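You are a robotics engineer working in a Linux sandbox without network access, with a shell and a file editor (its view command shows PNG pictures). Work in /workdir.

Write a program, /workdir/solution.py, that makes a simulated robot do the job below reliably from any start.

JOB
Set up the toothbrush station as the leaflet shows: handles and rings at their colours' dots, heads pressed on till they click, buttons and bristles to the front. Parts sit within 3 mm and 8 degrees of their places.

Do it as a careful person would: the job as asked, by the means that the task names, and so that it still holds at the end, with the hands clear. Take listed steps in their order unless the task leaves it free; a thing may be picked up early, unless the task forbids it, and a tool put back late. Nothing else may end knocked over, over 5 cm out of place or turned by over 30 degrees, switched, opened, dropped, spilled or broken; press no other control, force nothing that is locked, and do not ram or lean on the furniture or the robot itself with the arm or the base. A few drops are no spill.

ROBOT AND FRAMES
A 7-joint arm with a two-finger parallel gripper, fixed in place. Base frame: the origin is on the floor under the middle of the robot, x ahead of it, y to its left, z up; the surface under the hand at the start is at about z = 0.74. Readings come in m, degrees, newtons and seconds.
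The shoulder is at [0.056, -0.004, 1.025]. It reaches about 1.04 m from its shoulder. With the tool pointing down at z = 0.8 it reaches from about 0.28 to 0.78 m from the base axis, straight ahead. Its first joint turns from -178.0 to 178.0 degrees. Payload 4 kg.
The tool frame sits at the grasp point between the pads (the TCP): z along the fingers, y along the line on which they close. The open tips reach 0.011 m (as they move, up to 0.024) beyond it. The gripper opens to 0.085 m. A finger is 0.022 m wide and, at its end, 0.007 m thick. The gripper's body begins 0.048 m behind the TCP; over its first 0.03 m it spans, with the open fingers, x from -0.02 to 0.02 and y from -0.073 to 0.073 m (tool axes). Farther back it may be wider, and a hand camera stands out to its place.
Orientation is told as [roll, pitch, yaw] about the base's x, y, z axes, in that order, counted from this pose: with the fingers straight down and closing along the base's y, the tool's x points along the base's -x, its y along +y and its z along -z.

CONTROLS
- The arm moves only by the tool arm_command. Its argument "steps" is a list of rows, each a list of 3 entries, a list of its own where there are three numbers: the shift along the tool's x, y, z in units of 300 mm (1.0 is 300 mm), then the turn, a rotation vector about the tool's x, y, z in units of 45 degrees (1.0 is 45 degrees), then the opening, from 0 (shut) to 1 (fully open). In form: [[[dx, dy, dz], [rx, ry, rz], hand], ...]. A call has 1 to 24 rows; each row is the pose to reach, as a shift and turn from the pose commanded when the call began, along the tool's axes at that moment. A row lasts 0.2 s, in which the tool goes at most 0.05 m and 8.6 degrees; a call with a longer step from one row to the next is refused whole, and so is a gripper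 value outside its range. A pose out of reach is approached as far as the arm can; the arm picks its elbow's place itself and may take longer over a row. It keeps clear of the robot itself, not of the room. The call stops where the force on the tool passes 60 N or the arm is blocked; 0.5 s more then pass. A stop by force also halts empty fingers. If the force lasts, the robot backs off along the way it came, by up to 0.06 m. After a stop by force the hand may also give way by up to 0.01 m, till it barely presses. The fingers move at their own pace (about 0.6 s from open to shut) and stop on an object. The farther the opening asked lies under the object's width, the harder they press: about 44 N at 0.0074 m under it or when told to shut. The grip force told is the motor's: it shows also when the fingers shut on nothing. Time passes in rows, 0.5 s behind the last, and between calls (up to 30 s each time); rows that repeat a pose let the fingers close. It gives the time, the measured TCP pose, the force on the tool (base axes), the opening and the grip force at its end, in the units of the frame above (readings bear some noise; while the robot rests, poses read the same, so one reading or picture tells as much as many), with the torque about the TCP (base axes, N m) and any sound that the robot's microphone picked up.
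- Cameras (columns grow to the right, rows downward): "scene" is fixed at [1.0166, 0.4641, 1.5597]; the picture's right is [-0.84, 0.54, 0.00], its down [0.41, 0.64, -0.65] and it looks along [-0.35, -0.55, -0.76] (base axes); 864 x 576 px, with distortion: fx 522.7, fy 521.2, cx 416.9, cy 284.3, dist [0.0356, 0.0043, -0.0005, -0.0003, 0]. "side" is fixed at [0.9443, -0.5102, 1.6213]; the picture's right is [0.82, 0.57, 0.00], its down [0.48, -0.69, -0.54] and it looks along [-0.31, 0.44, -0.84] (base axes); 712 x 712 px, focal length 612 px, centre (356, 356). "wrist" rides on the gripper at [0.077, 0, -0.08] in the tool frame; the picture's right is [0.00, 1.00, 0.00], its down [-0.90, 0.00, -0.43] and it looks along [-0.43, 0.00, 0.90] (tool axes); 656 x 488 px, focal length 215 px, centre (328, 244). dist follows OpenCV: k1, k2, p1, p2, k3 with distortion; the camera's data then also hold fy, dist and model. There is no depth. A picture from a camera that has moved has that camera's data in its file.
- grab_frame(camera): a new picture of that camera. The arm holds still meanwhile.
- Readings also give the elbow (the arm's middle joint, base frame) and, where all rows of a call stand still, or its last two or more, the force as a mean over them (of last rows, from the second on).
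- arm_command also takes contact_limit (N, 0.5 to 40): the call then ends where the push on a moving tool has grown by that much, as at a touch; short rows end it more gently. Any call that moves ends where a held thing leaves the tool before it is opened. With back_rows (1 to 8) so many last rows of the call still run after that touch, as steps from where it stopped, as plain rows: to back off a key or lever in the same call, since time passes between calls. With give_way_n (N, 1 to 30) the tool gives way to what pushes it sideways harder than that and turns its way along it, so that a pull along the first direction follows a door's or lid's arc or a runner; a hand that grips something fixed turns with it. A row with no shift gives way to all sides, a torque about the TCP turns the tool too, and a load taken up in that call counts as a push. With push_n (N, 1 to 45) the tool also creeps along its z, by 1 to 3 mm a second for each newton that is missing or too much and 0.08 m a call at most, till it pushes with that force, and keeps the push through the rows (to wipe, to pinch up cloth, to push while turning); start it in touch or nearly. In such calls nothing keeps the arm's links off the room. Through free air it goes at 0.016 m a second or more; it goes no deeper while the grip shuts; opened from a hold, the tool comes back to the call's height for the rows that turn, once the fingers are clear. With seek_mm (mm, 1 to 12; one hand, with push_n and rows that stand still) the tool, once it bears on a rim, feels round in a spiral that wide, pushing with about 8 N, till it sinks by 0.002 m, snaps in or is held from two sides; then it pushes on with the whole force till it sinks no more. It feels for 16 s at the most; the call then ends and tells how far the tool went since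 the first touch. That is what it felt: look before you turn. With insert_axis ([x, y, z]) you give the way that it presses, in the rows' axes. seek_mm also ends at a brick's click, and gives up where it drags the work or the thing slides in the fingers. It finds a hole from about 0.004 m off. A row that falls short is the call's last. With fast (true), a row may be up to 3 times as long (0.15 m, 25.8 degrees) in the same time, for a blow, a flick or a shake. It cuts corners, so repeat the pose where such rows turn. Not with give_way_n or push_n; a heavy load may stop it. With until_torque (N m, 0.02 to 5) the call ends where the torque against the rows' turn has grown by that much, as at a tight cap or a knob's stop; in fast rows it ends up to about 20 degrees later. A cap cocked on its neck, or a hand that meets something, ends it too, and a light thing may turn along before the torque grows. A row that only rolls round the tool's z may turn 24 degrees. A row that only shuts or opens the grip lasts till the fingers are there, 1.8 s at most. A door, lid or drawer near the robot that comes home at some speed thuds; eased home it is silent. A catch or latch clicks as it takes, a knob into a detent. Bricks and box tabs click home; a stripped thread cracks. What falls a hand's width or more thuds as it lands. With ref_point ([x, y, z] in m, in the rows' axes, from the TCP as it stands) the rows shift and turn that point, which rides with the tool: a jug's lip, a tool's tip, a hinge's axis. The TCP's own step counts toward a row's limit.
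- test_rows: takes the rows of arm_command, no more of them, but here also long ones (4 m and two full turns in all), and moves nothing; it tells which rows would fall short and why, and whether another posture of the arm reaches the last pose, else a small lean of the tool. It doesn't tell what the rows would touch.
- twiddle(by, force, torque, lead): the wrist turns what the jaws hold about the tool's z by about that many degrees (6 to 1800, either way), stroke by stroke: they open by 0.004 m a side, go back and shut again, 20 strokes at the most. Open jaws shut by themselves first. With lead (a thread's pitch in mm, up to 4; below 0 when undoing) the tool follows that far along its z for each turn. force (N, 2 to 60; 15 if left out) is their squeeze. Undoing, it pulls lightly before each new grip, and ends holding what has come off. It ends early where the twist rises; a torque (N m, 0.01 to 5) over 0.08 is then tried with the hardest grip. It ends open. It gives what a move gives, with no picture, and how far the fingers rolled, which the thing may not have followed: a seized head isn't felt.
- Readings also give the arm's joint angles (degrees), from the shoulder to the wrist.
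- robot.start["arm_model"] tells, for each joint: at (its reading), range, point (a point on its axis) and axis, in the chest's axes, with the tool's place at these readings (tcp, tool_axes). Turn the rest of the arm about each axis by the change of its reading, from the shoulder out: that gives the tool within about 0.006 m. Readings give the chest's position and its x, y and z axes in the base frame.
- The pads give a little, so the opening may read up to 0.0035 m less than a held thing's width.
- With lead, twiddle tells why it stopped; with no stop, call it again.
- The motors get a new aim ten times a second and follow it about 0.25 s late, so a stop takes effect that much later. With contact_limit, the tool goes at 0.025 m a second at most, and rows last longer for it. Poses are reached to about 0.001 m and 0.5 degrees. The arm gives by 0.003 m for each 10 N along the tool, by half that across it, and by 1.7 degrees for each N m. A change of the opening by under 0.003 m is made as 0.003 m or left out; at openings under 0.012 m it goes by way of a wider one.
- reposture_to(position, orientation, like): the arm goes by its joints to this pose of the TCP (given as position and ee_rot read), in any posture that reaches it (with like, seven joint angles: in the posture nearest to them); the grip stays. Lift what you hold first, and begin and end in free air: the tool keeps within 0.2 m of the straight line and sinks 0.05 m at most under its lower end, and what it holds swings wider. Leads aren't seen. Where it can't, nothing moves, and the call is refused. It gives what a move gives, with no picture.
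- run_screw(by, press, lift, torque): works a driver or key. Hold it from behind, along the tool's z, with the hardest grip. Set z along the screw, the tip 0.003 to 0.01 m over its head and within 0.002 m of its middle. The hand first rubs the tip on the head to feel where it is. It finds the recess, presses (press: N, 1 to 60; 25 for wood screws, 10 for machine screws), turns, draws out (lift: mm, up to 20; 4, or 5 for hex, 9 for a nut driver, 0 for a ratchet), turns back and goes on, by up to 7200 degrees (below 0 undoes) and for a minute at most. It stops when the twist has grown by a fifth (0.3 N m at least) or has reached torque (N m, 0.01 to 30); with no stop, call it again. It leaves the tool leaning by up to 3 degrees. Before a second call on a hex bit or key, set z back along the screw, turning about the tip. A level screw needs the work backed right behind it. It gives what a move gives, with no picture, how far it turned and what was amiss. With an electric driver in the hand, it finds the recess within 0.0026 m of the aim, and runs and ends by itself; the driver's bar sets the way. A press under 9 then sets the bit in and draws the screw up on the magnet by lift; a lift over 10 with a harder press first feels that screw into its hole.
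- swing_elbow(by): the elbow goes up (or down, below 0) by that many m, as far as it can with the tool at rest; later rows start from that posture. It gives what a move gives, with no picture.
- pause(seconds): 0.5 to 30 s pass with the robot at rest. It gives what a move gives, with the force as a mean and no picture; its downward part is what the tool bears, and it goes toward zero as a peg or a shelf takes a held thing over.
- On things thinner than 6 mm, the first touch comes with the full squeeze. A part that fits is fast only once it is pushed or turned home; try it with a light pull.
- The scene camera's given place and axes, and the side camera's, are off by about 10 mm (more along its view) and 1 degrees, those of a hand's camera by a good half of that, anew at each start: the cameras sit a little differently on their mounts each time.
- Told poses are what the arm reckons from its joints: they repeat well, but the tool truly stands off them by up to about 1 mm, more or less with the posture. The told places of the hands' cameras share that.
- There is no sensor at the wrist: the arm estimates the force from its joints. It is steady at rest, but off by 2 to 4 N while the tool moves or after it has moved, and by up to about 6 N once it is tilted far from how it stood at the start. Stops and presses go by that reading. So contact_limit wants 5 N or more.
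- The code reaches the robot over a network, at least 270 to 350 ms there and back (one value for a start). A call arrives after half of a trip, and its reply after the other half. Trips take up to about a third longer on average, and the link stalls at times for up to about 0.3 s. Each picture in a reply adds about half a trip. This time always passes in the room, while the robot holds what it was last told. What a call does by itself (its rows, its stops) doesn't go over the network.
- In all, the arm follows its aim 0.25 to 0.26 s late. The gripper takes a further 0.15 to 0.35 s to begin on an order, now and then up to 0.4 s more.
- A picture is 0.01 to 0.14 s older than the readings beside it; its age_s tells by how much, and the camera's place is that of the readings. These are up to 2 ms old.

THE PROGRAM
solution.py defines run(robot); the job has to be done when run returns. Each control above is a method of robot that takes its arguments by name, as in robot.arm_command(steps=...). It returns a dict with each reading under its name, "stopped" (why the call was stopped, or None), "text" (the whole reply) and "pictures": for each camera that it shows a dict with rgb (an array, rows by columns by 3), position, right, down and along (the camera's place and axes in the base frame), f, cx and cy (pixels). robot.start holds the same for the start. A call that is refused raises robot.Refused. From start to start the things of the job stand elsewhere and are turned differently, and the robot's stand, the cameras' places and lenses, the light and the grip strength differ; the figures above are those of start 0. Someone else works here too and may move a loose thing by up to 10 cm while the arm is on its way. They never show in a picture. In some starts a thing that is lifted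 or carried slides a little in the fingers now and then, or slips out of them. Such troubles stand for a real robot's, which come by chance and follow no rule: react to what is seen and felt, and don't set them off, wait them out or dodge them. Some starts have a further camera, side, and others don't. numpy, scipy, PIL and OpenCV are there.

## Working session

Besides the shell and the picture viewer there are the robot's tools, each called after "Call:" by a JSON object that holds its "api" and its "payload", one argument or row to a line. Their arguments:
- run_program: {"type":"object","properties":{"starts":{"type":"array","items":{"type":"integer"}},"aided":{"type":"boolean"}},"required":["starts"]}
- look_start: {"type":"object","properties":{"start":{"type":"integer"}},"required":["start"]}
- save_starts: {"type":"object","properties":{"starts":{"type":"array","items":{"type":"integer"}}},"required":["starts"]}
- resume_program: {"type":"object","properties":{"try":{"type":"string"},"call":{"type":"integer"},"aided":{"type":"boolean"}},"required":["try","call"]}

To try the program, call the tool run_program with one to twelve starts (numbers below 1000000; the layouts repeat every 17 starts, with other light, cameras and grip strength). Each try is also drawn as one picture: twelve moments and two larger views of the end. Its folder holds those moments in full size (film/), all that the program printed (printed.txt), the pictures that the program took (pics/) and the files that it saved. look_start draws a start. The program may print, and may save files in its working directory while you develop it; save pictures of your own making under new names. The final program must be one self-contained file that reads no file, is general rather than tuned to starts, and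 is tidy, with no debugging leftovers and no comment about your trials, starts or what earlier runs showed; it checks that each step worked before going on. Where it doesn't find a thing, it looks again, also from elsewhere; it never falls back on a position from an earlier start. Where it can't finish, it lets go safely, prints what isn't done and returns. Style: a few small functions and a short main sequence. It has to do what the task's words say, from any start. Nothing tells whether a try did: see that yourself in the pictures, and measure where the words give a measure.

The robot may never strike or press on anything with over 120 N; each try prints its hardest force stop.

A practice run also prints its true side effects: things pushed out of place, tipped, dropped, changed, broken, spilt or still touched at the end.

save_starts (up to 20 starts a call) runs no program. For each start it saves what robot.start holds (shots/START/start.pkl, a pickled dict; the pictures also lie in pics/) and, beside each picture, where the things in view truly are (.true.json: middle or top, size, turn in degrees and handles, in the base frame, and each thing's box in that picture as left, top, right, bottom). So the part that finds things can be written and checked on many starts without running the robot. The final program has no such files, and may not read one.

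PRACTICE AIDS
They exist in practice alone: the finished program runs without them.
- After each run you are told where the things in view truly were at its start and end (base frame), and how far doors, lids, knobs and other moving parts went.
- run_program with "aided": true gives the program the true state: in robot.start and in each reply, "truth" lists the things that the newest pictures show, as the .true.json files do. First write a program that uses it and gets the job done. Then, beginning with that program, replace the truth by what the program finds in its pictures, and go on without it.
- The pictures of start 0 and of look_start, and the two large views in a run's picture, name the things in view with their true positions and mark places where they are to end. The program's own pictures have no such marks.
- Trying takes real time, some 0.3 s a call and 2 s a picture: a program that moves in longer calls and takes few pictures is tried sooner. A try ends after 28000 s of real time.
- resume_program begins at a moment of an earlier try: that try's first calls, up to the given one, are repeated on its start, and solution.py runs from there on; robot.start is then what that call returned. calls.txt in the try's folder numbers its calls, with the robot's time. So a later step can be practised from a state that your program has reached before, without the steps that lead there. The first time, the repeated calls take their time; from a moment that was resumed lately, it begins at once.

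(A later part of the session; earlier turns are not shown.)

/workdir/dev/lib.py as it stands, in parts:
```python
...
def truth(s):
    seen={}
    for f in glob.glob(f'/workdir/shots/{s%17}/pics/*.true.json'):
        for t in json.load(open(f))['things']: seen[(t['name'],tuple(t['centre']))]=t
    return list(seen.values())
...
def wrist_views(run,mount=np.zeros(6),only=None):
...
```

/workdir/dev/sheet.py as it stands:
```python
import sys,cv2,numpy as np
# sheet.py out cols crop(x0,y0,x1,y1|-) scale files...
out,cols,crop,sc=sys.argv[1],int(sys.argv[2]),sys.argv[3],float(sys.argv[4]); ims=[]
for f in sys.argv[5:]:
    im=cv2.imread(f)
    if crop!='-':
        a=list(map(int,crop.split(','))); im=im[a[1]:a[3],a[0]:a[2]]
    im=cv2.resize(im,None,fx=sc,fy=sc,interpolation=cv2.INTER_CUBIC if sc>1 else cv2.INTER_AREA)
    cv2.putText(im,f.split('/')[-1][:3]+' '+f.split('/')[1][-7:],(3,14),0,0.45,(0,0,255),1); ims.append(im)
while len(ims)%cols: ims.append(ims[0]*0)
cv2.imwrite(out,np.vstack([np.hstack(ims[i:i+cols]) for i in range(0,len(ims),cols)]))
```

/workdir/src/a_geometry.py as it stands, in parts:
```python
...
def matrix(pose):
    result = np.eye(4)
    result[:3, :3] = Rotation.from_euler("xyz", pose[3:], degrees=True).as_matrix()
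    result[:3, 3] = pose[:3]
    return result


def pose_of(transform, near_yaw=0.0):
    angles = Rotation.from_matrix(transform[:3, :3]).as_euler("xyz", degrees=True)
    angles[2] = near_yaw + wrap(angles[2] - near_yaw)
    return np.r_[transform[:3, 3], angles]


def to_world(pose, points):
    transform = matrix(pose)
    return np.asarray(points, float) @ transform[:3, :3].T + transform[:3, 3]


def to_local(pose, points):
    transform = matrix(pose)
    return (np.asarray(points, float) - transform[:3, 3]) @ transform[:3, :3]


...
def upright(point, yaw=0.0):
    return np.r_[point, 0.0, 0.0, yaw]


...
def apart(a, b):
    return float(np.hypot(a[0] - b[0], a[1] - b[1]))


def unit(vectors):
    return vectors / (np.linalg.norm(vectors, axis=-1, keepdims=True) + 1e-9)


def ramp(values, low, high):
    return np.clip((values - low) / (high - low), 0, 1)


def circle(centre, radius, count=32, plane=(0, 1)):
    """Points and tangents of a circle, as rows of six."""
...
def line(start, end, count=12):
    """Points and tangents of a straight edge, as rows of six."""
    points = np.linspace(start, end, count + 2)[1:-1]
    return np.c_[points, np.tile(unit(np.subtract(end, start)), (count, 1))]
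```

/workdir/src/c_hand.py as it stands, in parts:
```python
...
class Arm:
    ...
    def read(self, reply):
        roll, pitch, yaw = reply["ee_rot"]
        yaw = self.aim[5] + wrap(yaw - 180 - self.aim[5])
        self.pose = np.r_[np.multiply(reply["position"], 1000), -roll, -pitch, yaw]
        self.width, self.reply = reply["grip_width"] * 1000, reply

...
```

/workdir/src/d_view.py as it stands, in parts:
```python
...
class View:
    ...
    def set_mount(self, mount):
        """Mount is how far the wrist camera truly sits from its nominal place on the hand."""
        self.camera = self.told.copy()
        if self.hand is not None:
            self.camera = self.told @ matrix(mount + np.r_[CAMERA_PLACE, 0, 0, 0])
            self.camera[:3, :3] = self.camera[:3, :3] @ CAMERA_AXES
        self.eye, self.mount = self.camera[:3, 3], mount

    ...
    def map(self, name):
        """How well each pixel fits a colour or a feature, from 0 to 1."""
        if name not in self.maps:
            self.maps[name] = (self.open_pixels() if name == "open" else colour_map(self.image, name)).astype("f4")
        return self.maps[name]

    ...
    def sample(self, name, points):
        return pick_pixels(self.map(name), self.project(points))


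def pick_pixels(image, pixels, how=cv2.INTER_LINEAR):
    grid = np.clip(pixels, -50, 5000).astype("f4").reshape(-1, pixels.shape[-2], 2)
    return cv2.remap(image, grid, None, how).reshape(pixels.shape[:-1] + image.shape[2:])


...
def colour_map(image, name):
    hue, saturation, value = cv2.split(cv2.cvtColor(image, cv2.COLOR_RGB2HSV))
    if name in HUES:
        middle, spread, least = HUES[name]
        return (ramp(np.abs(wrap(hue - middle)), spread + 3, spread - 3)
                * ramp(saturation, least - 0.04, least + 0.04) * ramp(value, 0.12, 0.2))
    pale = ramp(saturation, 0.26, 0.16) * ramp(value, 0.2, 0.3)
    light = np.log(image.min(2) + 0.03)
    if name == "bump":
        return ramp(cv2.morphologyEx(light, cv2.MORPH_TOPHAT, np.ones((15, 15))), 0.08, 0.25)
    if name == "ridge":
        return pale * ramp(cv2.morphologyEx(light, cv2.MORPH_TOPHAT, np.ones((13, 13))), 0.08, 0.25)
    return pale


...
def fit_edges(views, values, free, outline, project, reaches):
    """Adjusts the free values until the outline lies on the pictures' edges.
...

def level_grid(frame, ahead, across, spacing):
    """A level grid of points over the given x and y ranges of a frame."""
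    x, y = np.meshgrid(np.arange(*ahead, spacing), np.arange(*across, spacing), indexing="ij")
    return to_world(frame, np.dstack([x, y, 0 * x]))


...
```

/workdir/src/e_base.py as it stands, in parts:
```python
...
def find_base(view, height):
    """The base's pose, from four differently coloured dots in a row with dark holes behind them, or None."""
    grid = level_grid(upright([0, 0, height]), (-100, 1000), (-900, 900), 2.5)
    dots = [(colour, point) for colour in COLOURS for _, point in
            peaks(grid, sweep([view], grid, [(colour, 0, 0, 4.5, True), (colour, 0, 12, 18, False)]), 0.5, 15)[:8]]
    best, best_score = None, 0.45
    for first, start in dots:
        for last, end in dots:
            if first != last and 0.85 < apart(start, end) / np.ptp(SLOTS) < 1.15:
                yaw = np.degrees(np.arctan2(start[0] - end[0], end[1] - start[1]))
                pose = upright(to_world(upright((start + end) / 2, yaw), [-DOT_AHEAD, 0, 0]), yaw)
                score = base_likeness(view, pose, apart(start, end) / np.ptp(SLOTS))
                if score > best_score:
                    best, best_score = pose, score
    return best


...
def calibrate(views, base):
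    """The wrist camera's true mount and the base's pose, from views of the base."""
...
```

View /workdir/v/a.png

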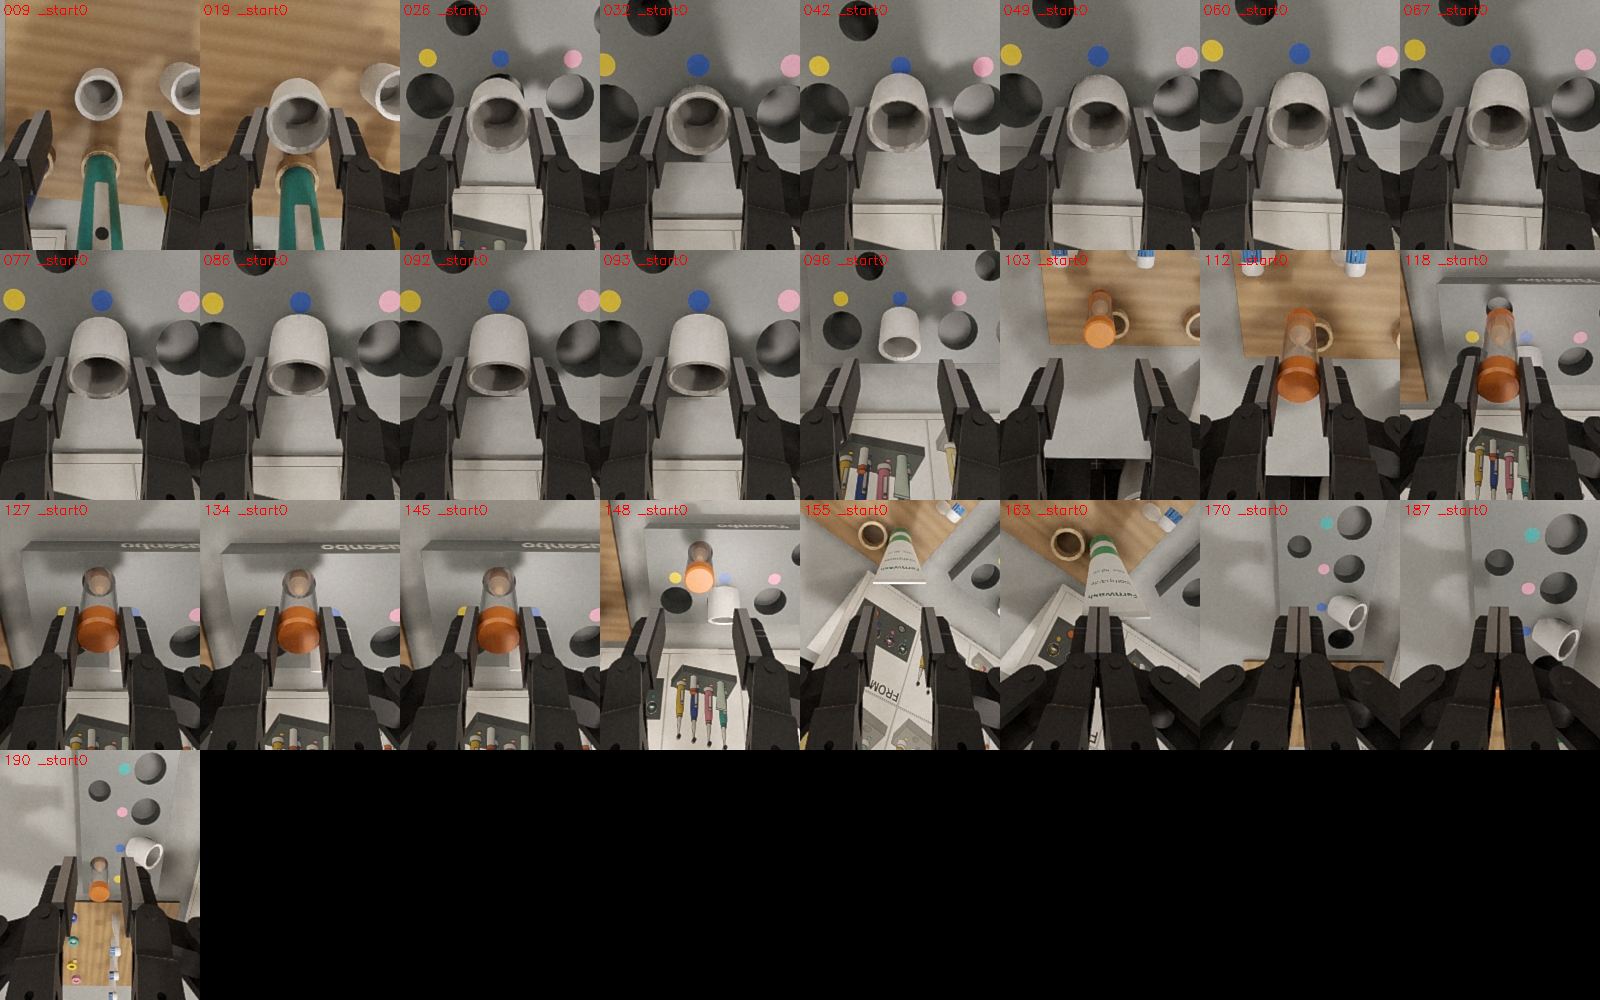

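```bash
cd /workdir
cat > src/b_parts.py <<'EOF'
# ---------------------------------------------------------------- the station and its parts

COLOURS = ("teal", "pink", "blue", "yellow")
TABLE_HEIGHT, BASE_HEIGHT, TRAY_HEIGHT, HOLE_DEPTH = 740.0, 28.0, 8.0, 22.0
# In the base's frame: on its top, in the middle of the row of holes, with x to the front.
SLOTS, DOT_AHEAD = (-84.0, -28.0, 28.0, 84.0), 31.0
FRONT_HOLES = {"timer": (61.0, 56.0, 13.0), "tube": (61.0, -56.0, 14.0)}


def stem(*heights, radius=2.0, ahead=0.0):
    return np.vstack([circle((ahead, 0, height), radius, 8)[:, :3] for height in heights])


@dataclass(eq=False)
class Shape:
    """What a kind of part looks like and how it is held."""
    profile: tuple  # (height, radius) from foot to top
    rims: tuple  # (height, radius, side): visible circles, on a face that looks up (1), down (-1) or on the wall (0)
    marks: tuple  # (colour map, wanted, points); the map "own" stands for the part's colour
    width: float = 0.0  # between the pads
    grips: tuple = ()  # heights for the fingertips, the best first
    period: float = 0.0  # turns after which it looks the same; 0 if it is round
    lift: float = 12.0  # rise that frees it from its holder

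    @property
    def height(self):
        return self.profile[-1][0]


SHAPES = {
    "cup": Shape(((0, 18.3), (36, 18.3)), ((0, 18.3, -1), (36, 18.3, 1), (36, 14.6, 1)),
                 (("ridge", True, circle((0, 0, 36), 16.5, 16)[:, :3]), ("ridge", False, stem(36, radius=9)),
                  ("pale", True, stem(18, radius=12))), width=36.3, grips=(23.5,)),
    "handle": Shape(((0, 14), (105, 14), (120, 13), (135, 10.7), (135.1, 4.7), (143, 4.7), (143.1, 2), (162, 2)),
                    ((135, 10.7, 1), (143, 4.7, 1)),
                    (("own", True, stem(24, radius=8)), ("own", True, stem(112, radius=8)),
                     ("own", False, stem(136, radius=24))), width=26.4, grips=(96,), period=360, lift=18),
    "ring": Shape(((0, 10), (8, 10)), ((0, 10, -1), (8, 10, 1), (8, 5.5, 1)),
                  (("own", True, stem(4, 8, radius=7.5)), ("own", False, stem(4, radius=15)),
                   ("own", False, stem(8, radius=1))), width=20.5, grips=(1.2,)),
    "head": Shape(((0, 7), (18, 7), (45, 3), (60, 3), (60.1, 7), (73, 7)), ((0, 7, -1),),
                  (("bristles", True, stem(66, radius=3, ahead=8)), ("pale", True, stem(8, 24)),
                   ("bristles", False, stem(8, 24)), ("pale", True, stem(68, ahead=-2))),
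                  width=13.3, grips=(4, 7), period=360, lift=24),
    "timer": Shape(((0, 12.3), (85, 12.3)), ((0, 12.3, -1), (85, 12.3, 1), (73, 12.3, 0), (12, 12.3, 0)),
                   (("orange", True, stem(80, radius=8)), ("orange", True, stem(8, radius=8)),
                    ("orange", False, stem(84, radius=20))), width=24.5, grips=(66, 58), lift=18),
    "tube": Shape(((0, 13), (18, 13), (18.1, 13.5), (47, 13.5), (127, 1)), ((0, 13, -1), (32, 13.5, 0), (47, 13.5, 0)),
                  (("green", True, stem(8, radius=6)), ("green", True, stem(32, radius=6)),
                   ("pale", True, stem(80, 112))), width=3, grips=(112,), period=180, lift=18),
    "peg": Shape(((0, 4), (6, 4)), ((6, 4, 1),),
                 (("bump", True, stem(6)), ("bump", False, stem(6, radius=9)), ("pale", False, stem(0, radius=12)))),
}
BRISTLE_FRAME = np.array([0, 0, 66, 0, 90, 0])
BRISTLE_DISC = ((-4.5, 7), (3.5, 7), (3.6, 6.3), (12.5, 6.3)), ((-4.5, 7, -1), (3.5, 7, 0), (12.5, 6.3, 1))
CRIMP = 21.0


@dataclass(eq=False)
class Part:
    kind: str
    colour: str
    pose: np.ndarray
    seat: np.ndarray = None  # where it belongs, once it has been put there

    @property
    def shape(self):
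        return SHAPES[self.kind]

    def __str__(self):
        return f"{self.colour} {self.kind}".strip()


def turned_outline(profile, rims, eye, top=np.inf):
    """The edges of a body of revolution, as seen from the eye, up to the given height."""
    levels, sizes = np.transpose(profile)
    heights = np.linspace(levels[0], min(levels[-1], top), 8 + int(np.ptp(levels) / 4))[1:-1]
    radii = np.interp(heights, levels, sizes)
    slopes = (np.interp(heights + 0.01, levels, sizes) - radii) / 0.01
    cosines = (radii + slopes * (eye[2] - heights)) / np.hypot(*eye[:2])
    rows = []
    for side in (1, -1):
        angles = np.arctan2(eye[1], eye[0]) + side * np.arccos(np.clip(cosines, -1, 1))
        across = np.c_[np.cos(angles), np.sin(angles)]
        rows.append(np.c_[radii[:, None] * across, heights, slopes[:, None] * across, 0 * heights + 1][abs(cosines) < 0.9])
    for height, radius, side in rims:
        rim = circle((0, 0, height), radius, 16 + int(radius))
        on_wall = radius > np.interp(height, levels, sizes) - 0.5
        rows.append(rim[((eye[2] - height) * side > 0) | (on_wall & (rim[:, :2] @ eye[:2] > radius ** 2))])
    return np.vstack(rows)


def part_outline(kind, eye):
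    """A part's visible edges in its own frame, as rows of points and tangents."""
    shape = SHAPES[kind]
    rows = [turned_outline(shape.profile, shape.rims, eye, {"head": 56, "tube": 47}.get(kind, np.inf))]
    if kind == "handle" and eye[0] > 0.5 * np.hypot(*eye[:2]):
        rows += [line((14.3, y, 47), (14.3, y, 100)) for y in (-5.5, 5.5)] + [circle((15, 0, 91), 3.7, 12, (1, 2))]
    if kind == "head":
        disc = turned_outline(*BRISTLE_DISC, to_local(BRISTLE_FRAME, eye))
        rows.append(np.c_[to_world(BRISTLE_FRAME, disc[:, :3]), disc[:, 3:] @ matrix(BRISTLE_FRAME)[:3, :3].T])
    if kind == "tube":
        rows.append(line((-np.sign(eye[0]), -CRIMP, 127), (-np.sign(eye[0]), CRIMP, 127), 20))
        rows += [line((0, y * 0.8, 80), (0, y, 121)) for y in (-CRIMP, CRIMP) if abs(eye[0]) > abs(eye[1])]
    return np.vstack(rows)


EOF
python3 - <<'EOF'
s=open('/workdir/src/d_view.py').read()
i=s.index('def level_grid')
s=s[:i]+'''class Sweep:
    """Lays the views over a level grid, to find where a thing's marks all fit."""

    def __init__(self, views, frame, ahead, across, spacing=2.0):
        x, y = np.meshgrid(np.arange(*ahead, spacing), np.arange(*across, spacing), indexing="ij")
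        self.views, self.frame, self.spacing, self.layers = views, frame, spacing, {}
        self.grid = to_world(frame, np.dstack([x, y, 0 * x])).astype("f4")
        self.trust = [1 / (1 + (np.linalg.norm(self.grid - view.eye, axis=2)
                                / (view.eye[2] - frame[2])) ** 8).astype("f4") for view in views]

    def layer(self, name, height):
        if (name, height) not in self.layers:
            fits, seen = 0.0, 1e-4
            for view, trust in zip(self.views, self.trust):
                pixels = view.project(self.grid + np.float32([0, 0, height]))
                weight = trust * pick_pixels(view.map("open"), pixels)
                fits, seen = fits + weight * pick_pixels(view.map(name), pixels), seen + weight
            self.layers[name, height] = fits / seen
        return self.layers[name, height]

    def score(self, marks, stance):
        """How well each grid point fits a thing that has this pose relative to it."""
        score = 1.0
        for name, wanted, points in marks:
            share = np.mean([np.roll(self.layer(name, 4 * round(z / 4)),
                                     (-round(x / self.spacing), -round(y / self.spacing)), (0, 1))
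                             for x, y, z in to_world(stance, points)], 0)
            score = score * (share if wanted else 1 - share)
        return score

    def peaks(self, marks, stances, least, gap):
        """The best-fitting poses, at least gap apart, as (score, pose)."""
        tops, found = [], []
        for stance in stances:
            score = self.score(marks, stance)
            top = (score >= cv2.dilate(score, np.ones((5, 5)))) & (score > least)
            pose = pose_of(matrix(self.frame) @ matrix(stance)) - np.r_[self.frame[:3], 0, 0, 0]
            tops += [(value, pose + np.r_[point, 0, 0, 0]) for value, point in zip(score[top], self.grid[top])]
        for value, pose in sorted(tops, key=lambda top: -top[0]):
            if all(apart(pose, other) > gap for _, other in found):
                found.append((value, pose))
        return found


'''
open('/workdir/src/d_view.py','w').write(s)
s=open('/workdir/src/e_base.py').read()
a=s.index('    grid = level_grid'); b=s.index('    best, best_score')
s=s[:a]+'''    sweep = Sweep([view], upright([0, 0, height]), (-100, 1000), (-900, 900), 2.5)
    dots = [(colour, pose[:3]) for colour in COLOURS for _, pose in
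            sweep.peaks([(colour, True, stem(0, radius=3)), (colour, False, stem(0, radius=15))], [np.zeros(6)], 0.5, 15)[:8]]
'''+s[b:]
open('/workdir/src/e_base.py','w').write(s)
EOF
cat > src/f_find.py <<'EOF'
# ---------------------------------------------------------------- finding the parts

def marks_of(kind, colour):
    return [(colour if name == "own" else name, wanted, points) for name, wanted, points in SHAPES[kind].marks]


def fit_part(views, kind, pose, free=(0, 1), reaches=(4, 2.5, 1.5, 1.5), frame=np.zeros(6)):
    """Fits a part's pose, given in the frame, to the edges in the views. Also returns the share of edges found."""
    def outline(values, view):
        return part_outline(kind, to_local(values, to_local(frame, view.eye)))

    def project(values, view, points):
        return view.project(to_world(frame, to_world(values, points)))

    return fit_edges(views, pose, free, outline, project, reaches)


def edge_strength(views, kind, pose):
    """How strong the pictures' edges are along the part's outline."""
    return sum(view.sample("edges", to_world(pose, part_outline(kind, to_local(pose, view.eye))[:, :3])).sum()
               for view in views)


def nearest(views, pose, count=3):
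    shown = [view for view in views if view.sample("open", to_world(pose, stem(0, 30, radius=8))).mean() > 0.7]
    return sorted(shown, key=lambda view: apart(view.eye, pose))[:count]


def refine(views, kind, pose):
    """Settles an upright part's place and turn."""
    pose, share = fit_part(views, kind, pose)
    if SHAPES[kind].period:
        turns = [pose + [0, 0, 0, 0, 0, turn] for turn in np.arange(0, SHAPES[kind].period, 5)]
        pose = max(turns, key=lambda turned: edge_strength(views, kind, turned))
        pose, share = fit_part(views, kind, pose, (0, 1, 5), (2.5, 1.5, 1.5))
    return pose, share


def find_parts(views, base):
    """The parts that stand on the trays or the table."""
    sweep, found = Sweep(views, base, (-180, 320), (-600, 600)), []
    levels = (-BASE_HEIGHT, TRAY_HEIGHT - BASE_HEIGHT)
    for kind in SHAPES:
        stances = [upright([0, 0, level], turn) for level in levels for turn in (range(0, 360, 45) if kind == "head" else [0])]
        for colour in COLOURS if kind in ("handle", "ring") else [""]:
            for score, pose in sweep.peaks(marks_of(kind, colour), stances, 0.1, 18)[:8]:
                near = nearest(views, pose)
                fits = [refine(near, kind, np.r_[pose[:2], base[2] + level, pose[3:]]) for level in levels]
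                pose, share = max(fits, key=lambda fit: fit[1])
                found.append((score, share, Part(kind, colour, pose)))
    return found


EOF
python3 - <<'EOF'
s=open('/workdir/src/d_view.py').read()
s=s.replace('''    pale = ramp(saturation, 0.26''','''    if name == "edges":
        slopes = [cv2.Sobel(np.sqrt(image), -1, *order) for order in ((1, 0), (0, 1))]
        return ramp(np.sqrt(np.square(slopes).sum((0, 3))), 0.05, 0.4)
    pale = ramp(saturation, 0.26''')
open('/workdir/src/d_view.py','w').write(s)
EOF
cat >> dev/lib.py <<'EOF'
np.set_printoptions(suppress=True,linewidth=200)
def calibrated(run,n=8,only=None):
    views=wrist_views(run,only=only)
    base=find_base(views[0],768)
    mount,base,share=calibrate(views[:n],base)
    for v in views:
        if v: v.set_mount(mount)
    return views,mount,base,share
KIND={'drip cup':'cup','brush handle':'handle','marker ring':'ring','brush head':'head','sand timer':'timer','toothpaste tube':'tube'}
def true_parts(s):
    out=[]
    for t in truth(s):
        k=[v for n,v in KIND.items() if n in t['name']][0]; c=t['name'].split()[0]
        p=upright([t['centre'][0]*1000,t['centre'][1]*1000,t['foot_top_z'][0]*1000],t['yaw']-90)
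        if k=='head': p[:3]=to_world(p,[-2,0,0])
        out.append(Part(k,c if c in COLOURS else '',p))
    return out
def draw(view,kind,pose,half=60,scale=4):
    rows=part_outline(kind,to_local(pose,view.eye)); px=view.project(to_world(pose,rows[:,:3]))
    c=((px.min(0)+px.max(0))/2).round().astype(int)
    im=cv2.copyMakeBorder((np.clip(view.image,0,1)*255).astype('u1')[:,:,::-1],400,400,400,400,0)
    im=cv2.resize(im[c[1]-half+400:c[1]+half+400,c[0]-half+400:c[0]+half+400],None,fx=scale,fy=scale,interpolation=cv2.INTER_CUBIC)
    vis=pick_pixels(view.map('open'),px)>0.9
    for p,v in zip(px,vis): cv2.circle(im,tuple((((p-c+half+0.5)*scale-0.5)*16).round().astype(int).tolist()),20,(0,0,255) if v else (255,255,0),-1,cv2.LINE_AA,4)
    return im
def sheet(ims,cols,out):
    while len(ims)%cols: ims.append(ims[0]*0)
    cv2.imwrite(out,np.vstack([np.hstack(ims[i:i+cols]) for i in range(0,len(ims),cols)]))
EOF
cat > dev/t_find.py <<'EOF'
from lib import *
import time
for run in sys.argv[1:]:
    s=int(run.split('start')[1]); views,mount,base,share=calibrated(run); t=time.time()
    found=find_parts(views[5:6]+views[8:],base); T=true_parts(s); print(run,time.time()-t)
    for score,share,p in found:
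        m=[q for q in T if q.kind==p.kind and q.colour==p.colour and apart(q.pose,p.pose)<10]
        print(f'{str(p):14s} {score:.2f} {share:.2f}',p.pose[[0,1,2,5]].round(1),'TRUE '+str((p.pose-m[0].pose)[[0,1,2,5]].round(1)) if m else '')
EOF
cd dev && python3 t_find.py ../runs/005_start0
```

```text
../runs/005_start0 7.87834358215332
cup            0.92 0.90 [ 633.4 -423.2  748.1    0.1] TRUE [  0.4  -0.2   0.1 182.1]
cup            0.91 0.92 [ 665.1 -350.8  748.1    0.1] TRUE [ 0.1  0.2  0.1 98.1]
cup            0.87 0.95 [ 659.  -276.   748.1    0.1] TRUE [  0.   -0.    0.1 267.1]
cup            0.78 0.95 [ 692.  -412.9  748.1    0.1] TRUE [-0.   0.1  0.1 66.1]
cup            0.45 0.39 [ 479.5 -110.1  740.1    0.1] 
cup            0.43 0.47 [ 477.6 -150.1  748.1    0.1] 
cup            0.43 0.44 [ 479.6 -211.7  740.1    0.1] 
cup            0.42 0.41 [478.7  52.7 748.1   0.1] 
teal handle    0.80 0.76 [ 581.6 -277.5  748.1  353.3] TRUE [ -0.4   0.5   0.1 358.3]
pink handle    0.80 0.83 [ 571.3 -405.4  748.1  356.2] TRUE [  0.3  -0.4   0.1 361.2]
blue handle    0.78 0.78 [ 586.8 -213.5  748.1  352.4] TRUE [ -0.2   0.5   0.1 357.4]
yellow handle  0.79 0.79 [ 576.2 -341.4  748.1  355. ] TRUE [ -0.8   0.6   0.1 360. ]
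teal ring      0.97 0.95 [704.5 223.5 748.1   0.1] TRUE [-0.5  0.5  0.1  0.1]
teal ring      0.25 0.44 [ 581.8 -284.   740.1    0.1] 
teal ring      0.24 0.36 [ 577.7 -266.8  740.1    0.1] 
teal ring      0.22 0.32 [ 564.5 -277.7  740.1    0.1] 
teal ring      0.22 0.32 [ 524.6 -258.2  740.1    0.1] 
teal ring      0.20 0.50 [ 498.6 -275.4  740.1    0.1] 
teal ring      0.19 0.30 [ 511.8 -289.7  748.1    0.1] 
teal ring      0.19 0.31 [ 560.2 -255.7  740.1    0.1] 
pink ring      0.99 0.97 [704.5 351.2 748.1   0.1] TRUE [-0.5  0.2  0.1  0.1]
pink ring      0.25 0.43 [ 577.1 -415.8  748.1    0.1] 
pink ring      0.24 0.43 [ 571.8 -396.3  748.1    0.1] 
pink ring      0.23 0.32 [ 506.3 -408.2  740.1    0.1] 
pink ring      0.21 0.44 [ 544.5 -404.5  740.1    0.1] 
pink ring      0.21 0.39 [ 541.2 -426.7  748.1    0.1] 
pink ring      0.20 0.14 [ 516.7 -447.1  748.1    0.1] 
pink ring      0.19 0.26 [ 537.  -440.9  740.1    0.1] 
blue ring      0.95 0.91 [704.7 159.4 748.1   0.1] TRUE [-0.3  0.4  0.1  0.1]
blue ring      0.24 0.25 [609.2   0.3 748.1   0.1] 
blue ring      0.23 0.42 [ 602.  -208.8  740.1    0.1] 
blue ring      0.21 0.47 [ 585.4 -222.5  748.1    0.1] 
blue ring      0.21 0.40 [ 557.1 -182.8  740.1    0.1] 
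blue ring      0.21 0.41 [ 582.  -202.5  748.1    0.1] 
blue ring      0.20 0.31 [ 565.6 -212.6  748.1    0.1] 
blue ring      0.19 0.36 [ 542.8 -191.4  740.1    0.1] 
yellow ring    0.93 0.94 [711.5 300.5 748.1   0.1] TRUE [ -0.5   0.5   0.1 155.1]
yellow ring    0.25 0.34 [ 558.1 -333.4  748.1    0.1] 
yellow ring    0.23 0.43 [ 587.5 -350.6  748.1    0.1] 
yellow ring    0.22 0.40 [ 587.6 -333.1  748.1    0.1] 
yellow ring    0.21 0.34 [ 566.9 -355.   740.1    0.1] 
yellow ring    0.21 0.31 [ 523.4 -342.   748.1    0.1] 
yellow ring    0.20 0.24 [ 515.8 -305.   740.1    0.1] 
yellow ring    0.20 0.16 [ 506.4 -350.2  748.1    0.1] 
head           0.91 0.64 [624.6 287.4 748.1 358.2] 
head           0.91 0.72 [624.8 159.4 748.1  -0. ] TRUE [-0.2  0.4  0.1 -0. ]
head           0.74 0.68 [624.6 351.3 748.1   0.3] 
head           0.72 0.68 [624.6 223.2 748.1 359.9] TRUE [ -0.4   0.2   0.1 359.9]
head           0.44 0.14 [643.3  -9.3 748.1 220.7] 
head           0.34 0.50 [471.3 -75.4 748.1 274.8] 
head           0.26 0.31 [ 569.2 -171.5  740.1  -36.2] 
head           0.22 0.28 [ 531.9 -197.2  748.1  127.1] 
timer          0.46 0.78 [571.1 320.9 748.1   0.1] TRUE [ -0.9  -0.1   0.1 -43.9]
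tube           0.38 0.61 [562.7 174.7 740.1 165.9] TRUE [  0.7   0.7  -7.9 127.9]
peg            0.79 0.99 [704.3 287.4 748.1   0.1] 
peg            0.67 0.77 [705.2 223.2 748.1   0.1] 
peg            0.66 0.63 [ 590.2 -347.6  740.1    0.1] 
peg            0.65 0.58 [ 601.3 -214.5  740.1    0.1] 
peg            0.65 0.52 [ 590.  -286.   740.1    0.1] 
peg            0.63 1.00 [704.5 159.4 748.1   0.1] 
peg            0.59 0.61 [ 582.9 -414.6  748.1    0.1] 
peg            0.55 0.58 [711.4 353.8 740.1   0.1] SRC:532: RuntimeWarning: divide by zero encountered in scalar divide
```

```bash
cd /workdir/dev && cat > t_over.py <<'EOF'
from lib import *
views,mount,base,share=calibrated('../runs/005_start0')
v6=wrist_views('../runs/006_start0',mount); v7=wrist_views('../runs/007_start0',mount)
ims=[]
def show(vs,kind,pose,free,half=60):
    pose,share=fit_part(vs,kind,np.array(pose,float),free); print(kind,pose.round(1),round(share,2))
    for v in vs: ims.append(draw(v,kind,pose,half,192/half))
show([v6[5]],'handle',[587,-214,748,0,0,-5],(0,1,5),48)
show([v6[6]],'handle',[587,-214,778,0,0,-5],(0,1,5),128)
show([v6[0]],'handle',[582,-278,748,0,0,-5],(0,1,5),96)
show([v6[15]],'head',[625,223,748,0,0,0],(0,1,5),32)
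show([v6[10]],'head',[625,159,748,0,0,0],(0,1,5),64)
show([v6[16]],'head',[625,223,778,0,0,0],(0,1,5),96)
show([v6[10]],'ring',[705,159,748,0,0,0],(0,1),24)
show([v6[11]],'ring',[705,159,778,0,0,0],(0,1),24)
show([v7[13]],'timer',[571,321,748,0,0,0],(0,1),48)
show([v7[14]],'timer',[571,321,778,0,0,0],(0,1),64)
show([v7[20]],'tube',[562,174,748,0,0,38],(0,1,5),48)
show([v6[15]],'tube',[562,174,748,0,0,38],(0,1,5),96)
sheet(ims,4,'../v/a.png')
EOF
python3 t_over.py
```

```text
handle [ 586.5 -213.9  748.     0.     0.    -4.8] 0.84
handle [ 587.1 -213.9  778.     0.     0.    -4.2] 0.79
handle [ 582.  -277.5  748.     0.     0.    -4.6] 0.71
head [625.8 223.1 748.    0.    0.    0. ] 0.63
head [624.6 159.5 748.    0.    0.   -0.5] 0.72
head [626.  222.8 778.    0.    0.    6.4] 0.58
ring [704.9 159.7 748.    0.    0.    0. ] 0.83
ring [705.3 159.  778.    0.    0.    0. ] 0.76
timer [571.9 321.1 748.    0.    0.    0. ] 0.9
timer [571.7 320.9 778.    0.    0.    0. ] 0.7
tube [561.2 174.6 748.    0.    0.   38.2] 0.69
tube [560.9 173.4 748.    0.    0.   37.6] 0.74SRC:532: RuntimeWarning: divide by zero encountered in scalar divide
```

View /workdir/v/a.png

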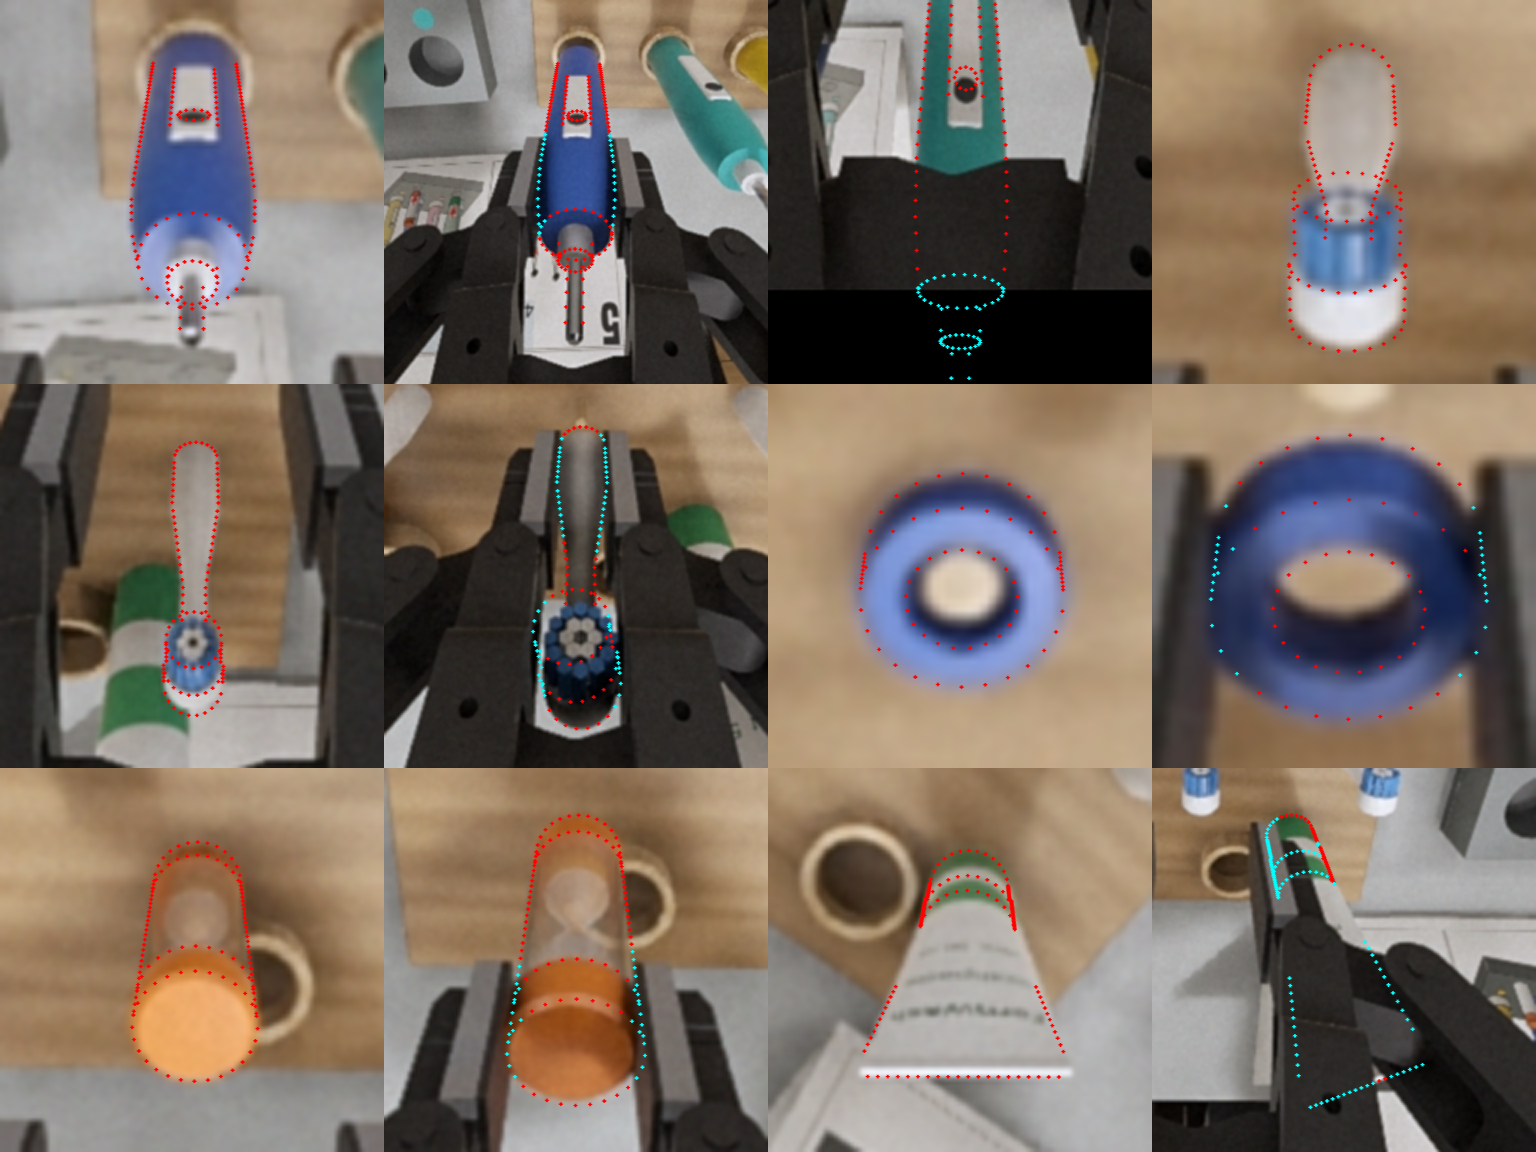

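```bash
cd /workdir/dev && cat > t_dims.py <<'EOF'
from lib import *
views,mount,base,share=calibrated('../runs/005_start0')
v6=wrist_views('../runs/006_start0',mount); v7=wrist_views('../runs/007_start0',mount)
S=views[8:]
def rad(p): return np.c_[unit(p[:,:2]),0*p[:,0]]
Z=lambda p: np.tile([0,0,1.],(len(p),1)); X=lambda p: np.tile([1.,0,0],(len(p),1)); Y=lambda p: np.c_[0*p[:,0],np.sign(p[:,1]),0*p[:,0]]
R=lambda p: np.hypot(p[:,0],p[:,1])
def rim(h,r): return lambda p:(abs(p[:,2]-h)<1e-6)&(abs(R(p)-r)<1e-6)
def disc(x,r): return lambda p:(abs(p[:,0]-x)<1e-6)&(abs(np.hypot(p[:,1],p[:,2]-66)-r)<1e-6)
drad=lambda p: np.c_[0*p[:,0],unit(p[:,1:]-[0,66])]
def go(kind,pose,vs,groups,free=(0,1)):
    vs=vs+nearest(S,np.array(pose,float),4)
    def outline(values,view): return part_outline(kind,to_local(values[:6],view.eye))
    cur={}
    def outline2(values,view):
        rows=outline(values,view); cur['d']=[sel(rows[:,:3])[:,None]*d(rows[:,:3]) for n,sel,d in groups]; return rows
    def project(values,view,points): return view.project(to_world(values[:6],points+sum(k*d for k,d in zip(values[6:],cur['d']))))
    val,share=fit_edges(vs,np.r_[pose,np.zeros(len(groups))],list(free)+list(range(6,6+len(groups))),outline2,project,(3,2.5,2,1.5,1.5,1.5))
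    print(kind,val[:6].round(1),round(share,2),{g[0]:round(float(v),2) for g,v in zip(groups,val[6:])})
def both(h,r): return [(f'{h},{r} z',rim(h,r),Z),(f'{h},{r} r',rim(h,r),rad)]
def sil(a,b): return [(f'sil{a}-{b}',lambda p:(p[:,2]>a)&(p[:,2]<b)&(abs(p[:,2]-p[:,2].round())>1e-6)&(p[:,0]<13.99),rad)]
for pose,vs in (([659,-276,748,0,0,0],[v6[0],v6[5]]),([665,-351,748,0,0,0],[v6[0],v6[1]])):
    go('cup',pose,vs,both(36,18.3)+both(36,14.6)+[('foot r',rim(0,18.3),rad)]+sil(0,36))
for pose,vs in (([582,-277.5,748,0,0,-5],[v6[0],v6[1],v6[5],v6[6]]),([587,-214,748,0,0,-5],[v6[0],v6[1],v6[5]])):
    go('handle',pose,vs,both(135,10.7)+both(143,4.7)+sil(0,50)+sil(50,105)+sil(105,120)+sil(120,135)+[('panel y',lambda p:abs(p[:,0]-14.3)<1e-6,Y),('panel x',lambda p:abs(p[:,0]-14.3)<1e-6,X),('but z',lambda p:abs(p[:,0]-15)<1e-6,Z),('but x',lambda p:abs(p[:,0]-15)<1e-6,X)],(0,1,5))
for pose,vs in (([705,159,748,0,0,0],[v6[10]]),([705,223,748,0,0,0],[v6[10],v6[11],v6[15]])):
    go('ring',pose,vs,both(8,10)+both(8,5.5)+[('foot r',rim(0,10),rad)])
for pose,vs in (([625,223,748,0,0,0],[v6[15],v6[10],v6[11]]),([625,159,748,0,0,0],[v6[15],v6[10],v6[11]])):
    go('head',pose,vs,[('foot r',rim(0,7),rad)]+sil(0,18)+sil(18,45)+[(f'{x} {n}',disc(x,r),d) for x,r in ((-4.5,7),(3.5,7),(12.5,6.3)) for n,d in (('x',X),('r',drad))]+[('disc z',lambda p:p[:,2]>58,Z)],(0,1,5))
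go('timer',[572,321,748,0,0,0],[v7[13],v6[15]],both(85,12.3)+both(73,12.3)[:1]+both(12,12.3)[:1]+[('foot r',rim(0,12.3),rad)]+sil(0,85))
go('tube',[562,174,748,0,0,38],[v7[20],v6[15],v6[10],v6[11]],both(32,13.5)[:1]+both(47,13.5)[:1]+[('foot r',rim(0,13),rad)]+sil(0,18)+sil(18,47)+[('top',lambda p:p[:,2]==127,Z),('side',lambda p:(p[:,2]>79)&(p[:,2]<126),Y)],(0,1,5))
im=[(np.clip(v.image*(0.45+0.55*v.map('open'))[:,:,None]+(1-v.map('open'))[:,:,None]*[0.3,0,0],0,1)*255).astype('u1')[200:,:,::-1] for v in (v6[0],views[0],v6[16],v7[22])]
sheet(im,2,'../v/a.png')
EOF
python3 t_dims.py
```

```text
cup [ 658.9 -275.8  748.     0.     0.     0. ] 0.83 {'36,18.3 z': -0.28, '36,18.3 r': 0.5, '36,14.6 z': -1.67, '36,14.6 r': 0.39, 'foot r': 0.05, 'sil0-36': 0.42}
cup [ 665.1 -350.7  748.     0.     0.     0. ] 0.95 {'36,18.3 z': 0.55, '36,18.3 r': 0.46, '36,14.6 z': -0.71, '36,14.6 r': 0.33, 'foot r': -0.16, 'sil0-36': 0.34}
handle [ 582.  -277.6  748.     0.     0.    -4.6] 0.84 {'135,10.7 z': 0.48, '135,10.7 r': -0.21, '143,4.7 z': 0.04, '143,4.7 r': 0.41, 'sil0-50': -0.03, 'sil50-105': -0.05, 'sil105-120': -0.2, 'sil120-135': -0.16, 'panel y': -0.11, 'panel x': -0.8, 'but z': 3.7, 'but x': 0.08}
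handle [ 587.  -213.7  748.     0.     0.    -5. ] 0.87 {'135,10.7 z': 0.52, '135,10.7 r': -0.17, '143,4.7 z': -0.16, '143,4.7 r': 0.43, 'sil0-50': -0.05, 'sil50-105': -0.13, 'sil105-120': -0.15, 'sil120-135': -0.25, 'panel y': -0.02, 'panel x': -1.1, 'but z': 3.91, 'but x': 0.24}
ring [704.8 159.4 748.    0.    0.    0. ] 0.97 {'8,10 z': 0.43, '8,10 r': -0.12, '8,5.5 z': -2.12, '8,5.5 r': -1.79, 'foot r': 0.08}
ring [704.7 223.5 748.    0.    0.    0. ] 0.92 {'8,10 z': -0.15, '8,10 r': 0.01, '8,5.5 z': -0.54, '8,5.5 r': 0.44, 'foot r': -0.16}
head [624.7 223.2 748.    0.    0.   -0.7] 0.85 {'foot r': -0.17, 'sil0-18': 0.07, 'sil18-45': 0.36, '-4.5 x': 0.59, '-4.5 r': -1.74, '3.5 x': 0.77, '3.5 r': -0.88, '12.5 x': -0.84, '12.5 r': -0.68, 'disc z': 0.16}
head [625.1 159.5 748.    0.    0.    0.5] 0.86 {'foot r': -0.65, 'sil0-18': 0.11, 'sil18-45': 0.47, '-4.5 x': 0.68, '-4.5 r': -1.52, '3.5 x': 0.73, '3.5 r': -0.81, '12.5 x': -0.94, '12.5 r': -0.53, 'disc z': 0.98}
timer [571.3 321.  748.    0.    0.    0. ] 0.85 {'85,12.3 z': -1.32, '85,12.3 r': 0.07, '73,12.3 z': 0.15, '12,12.3 z': 0.38, 'foot r': -0.38, 'sil0-85': -0.06}
tube [561.9 174.5 748.    0.    0.   38.4] 0.75 {'32,13.5 z': 4.95, '47,13.5 z': 6.44, 'foot r': -0.8, 'sil0-18': 0.57, 'sil18-47': -0.11, 'top': 0.97, 'side': 0.55}SRC:532: RuntimeWarning: divide by zero encountered in scalar divide
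```

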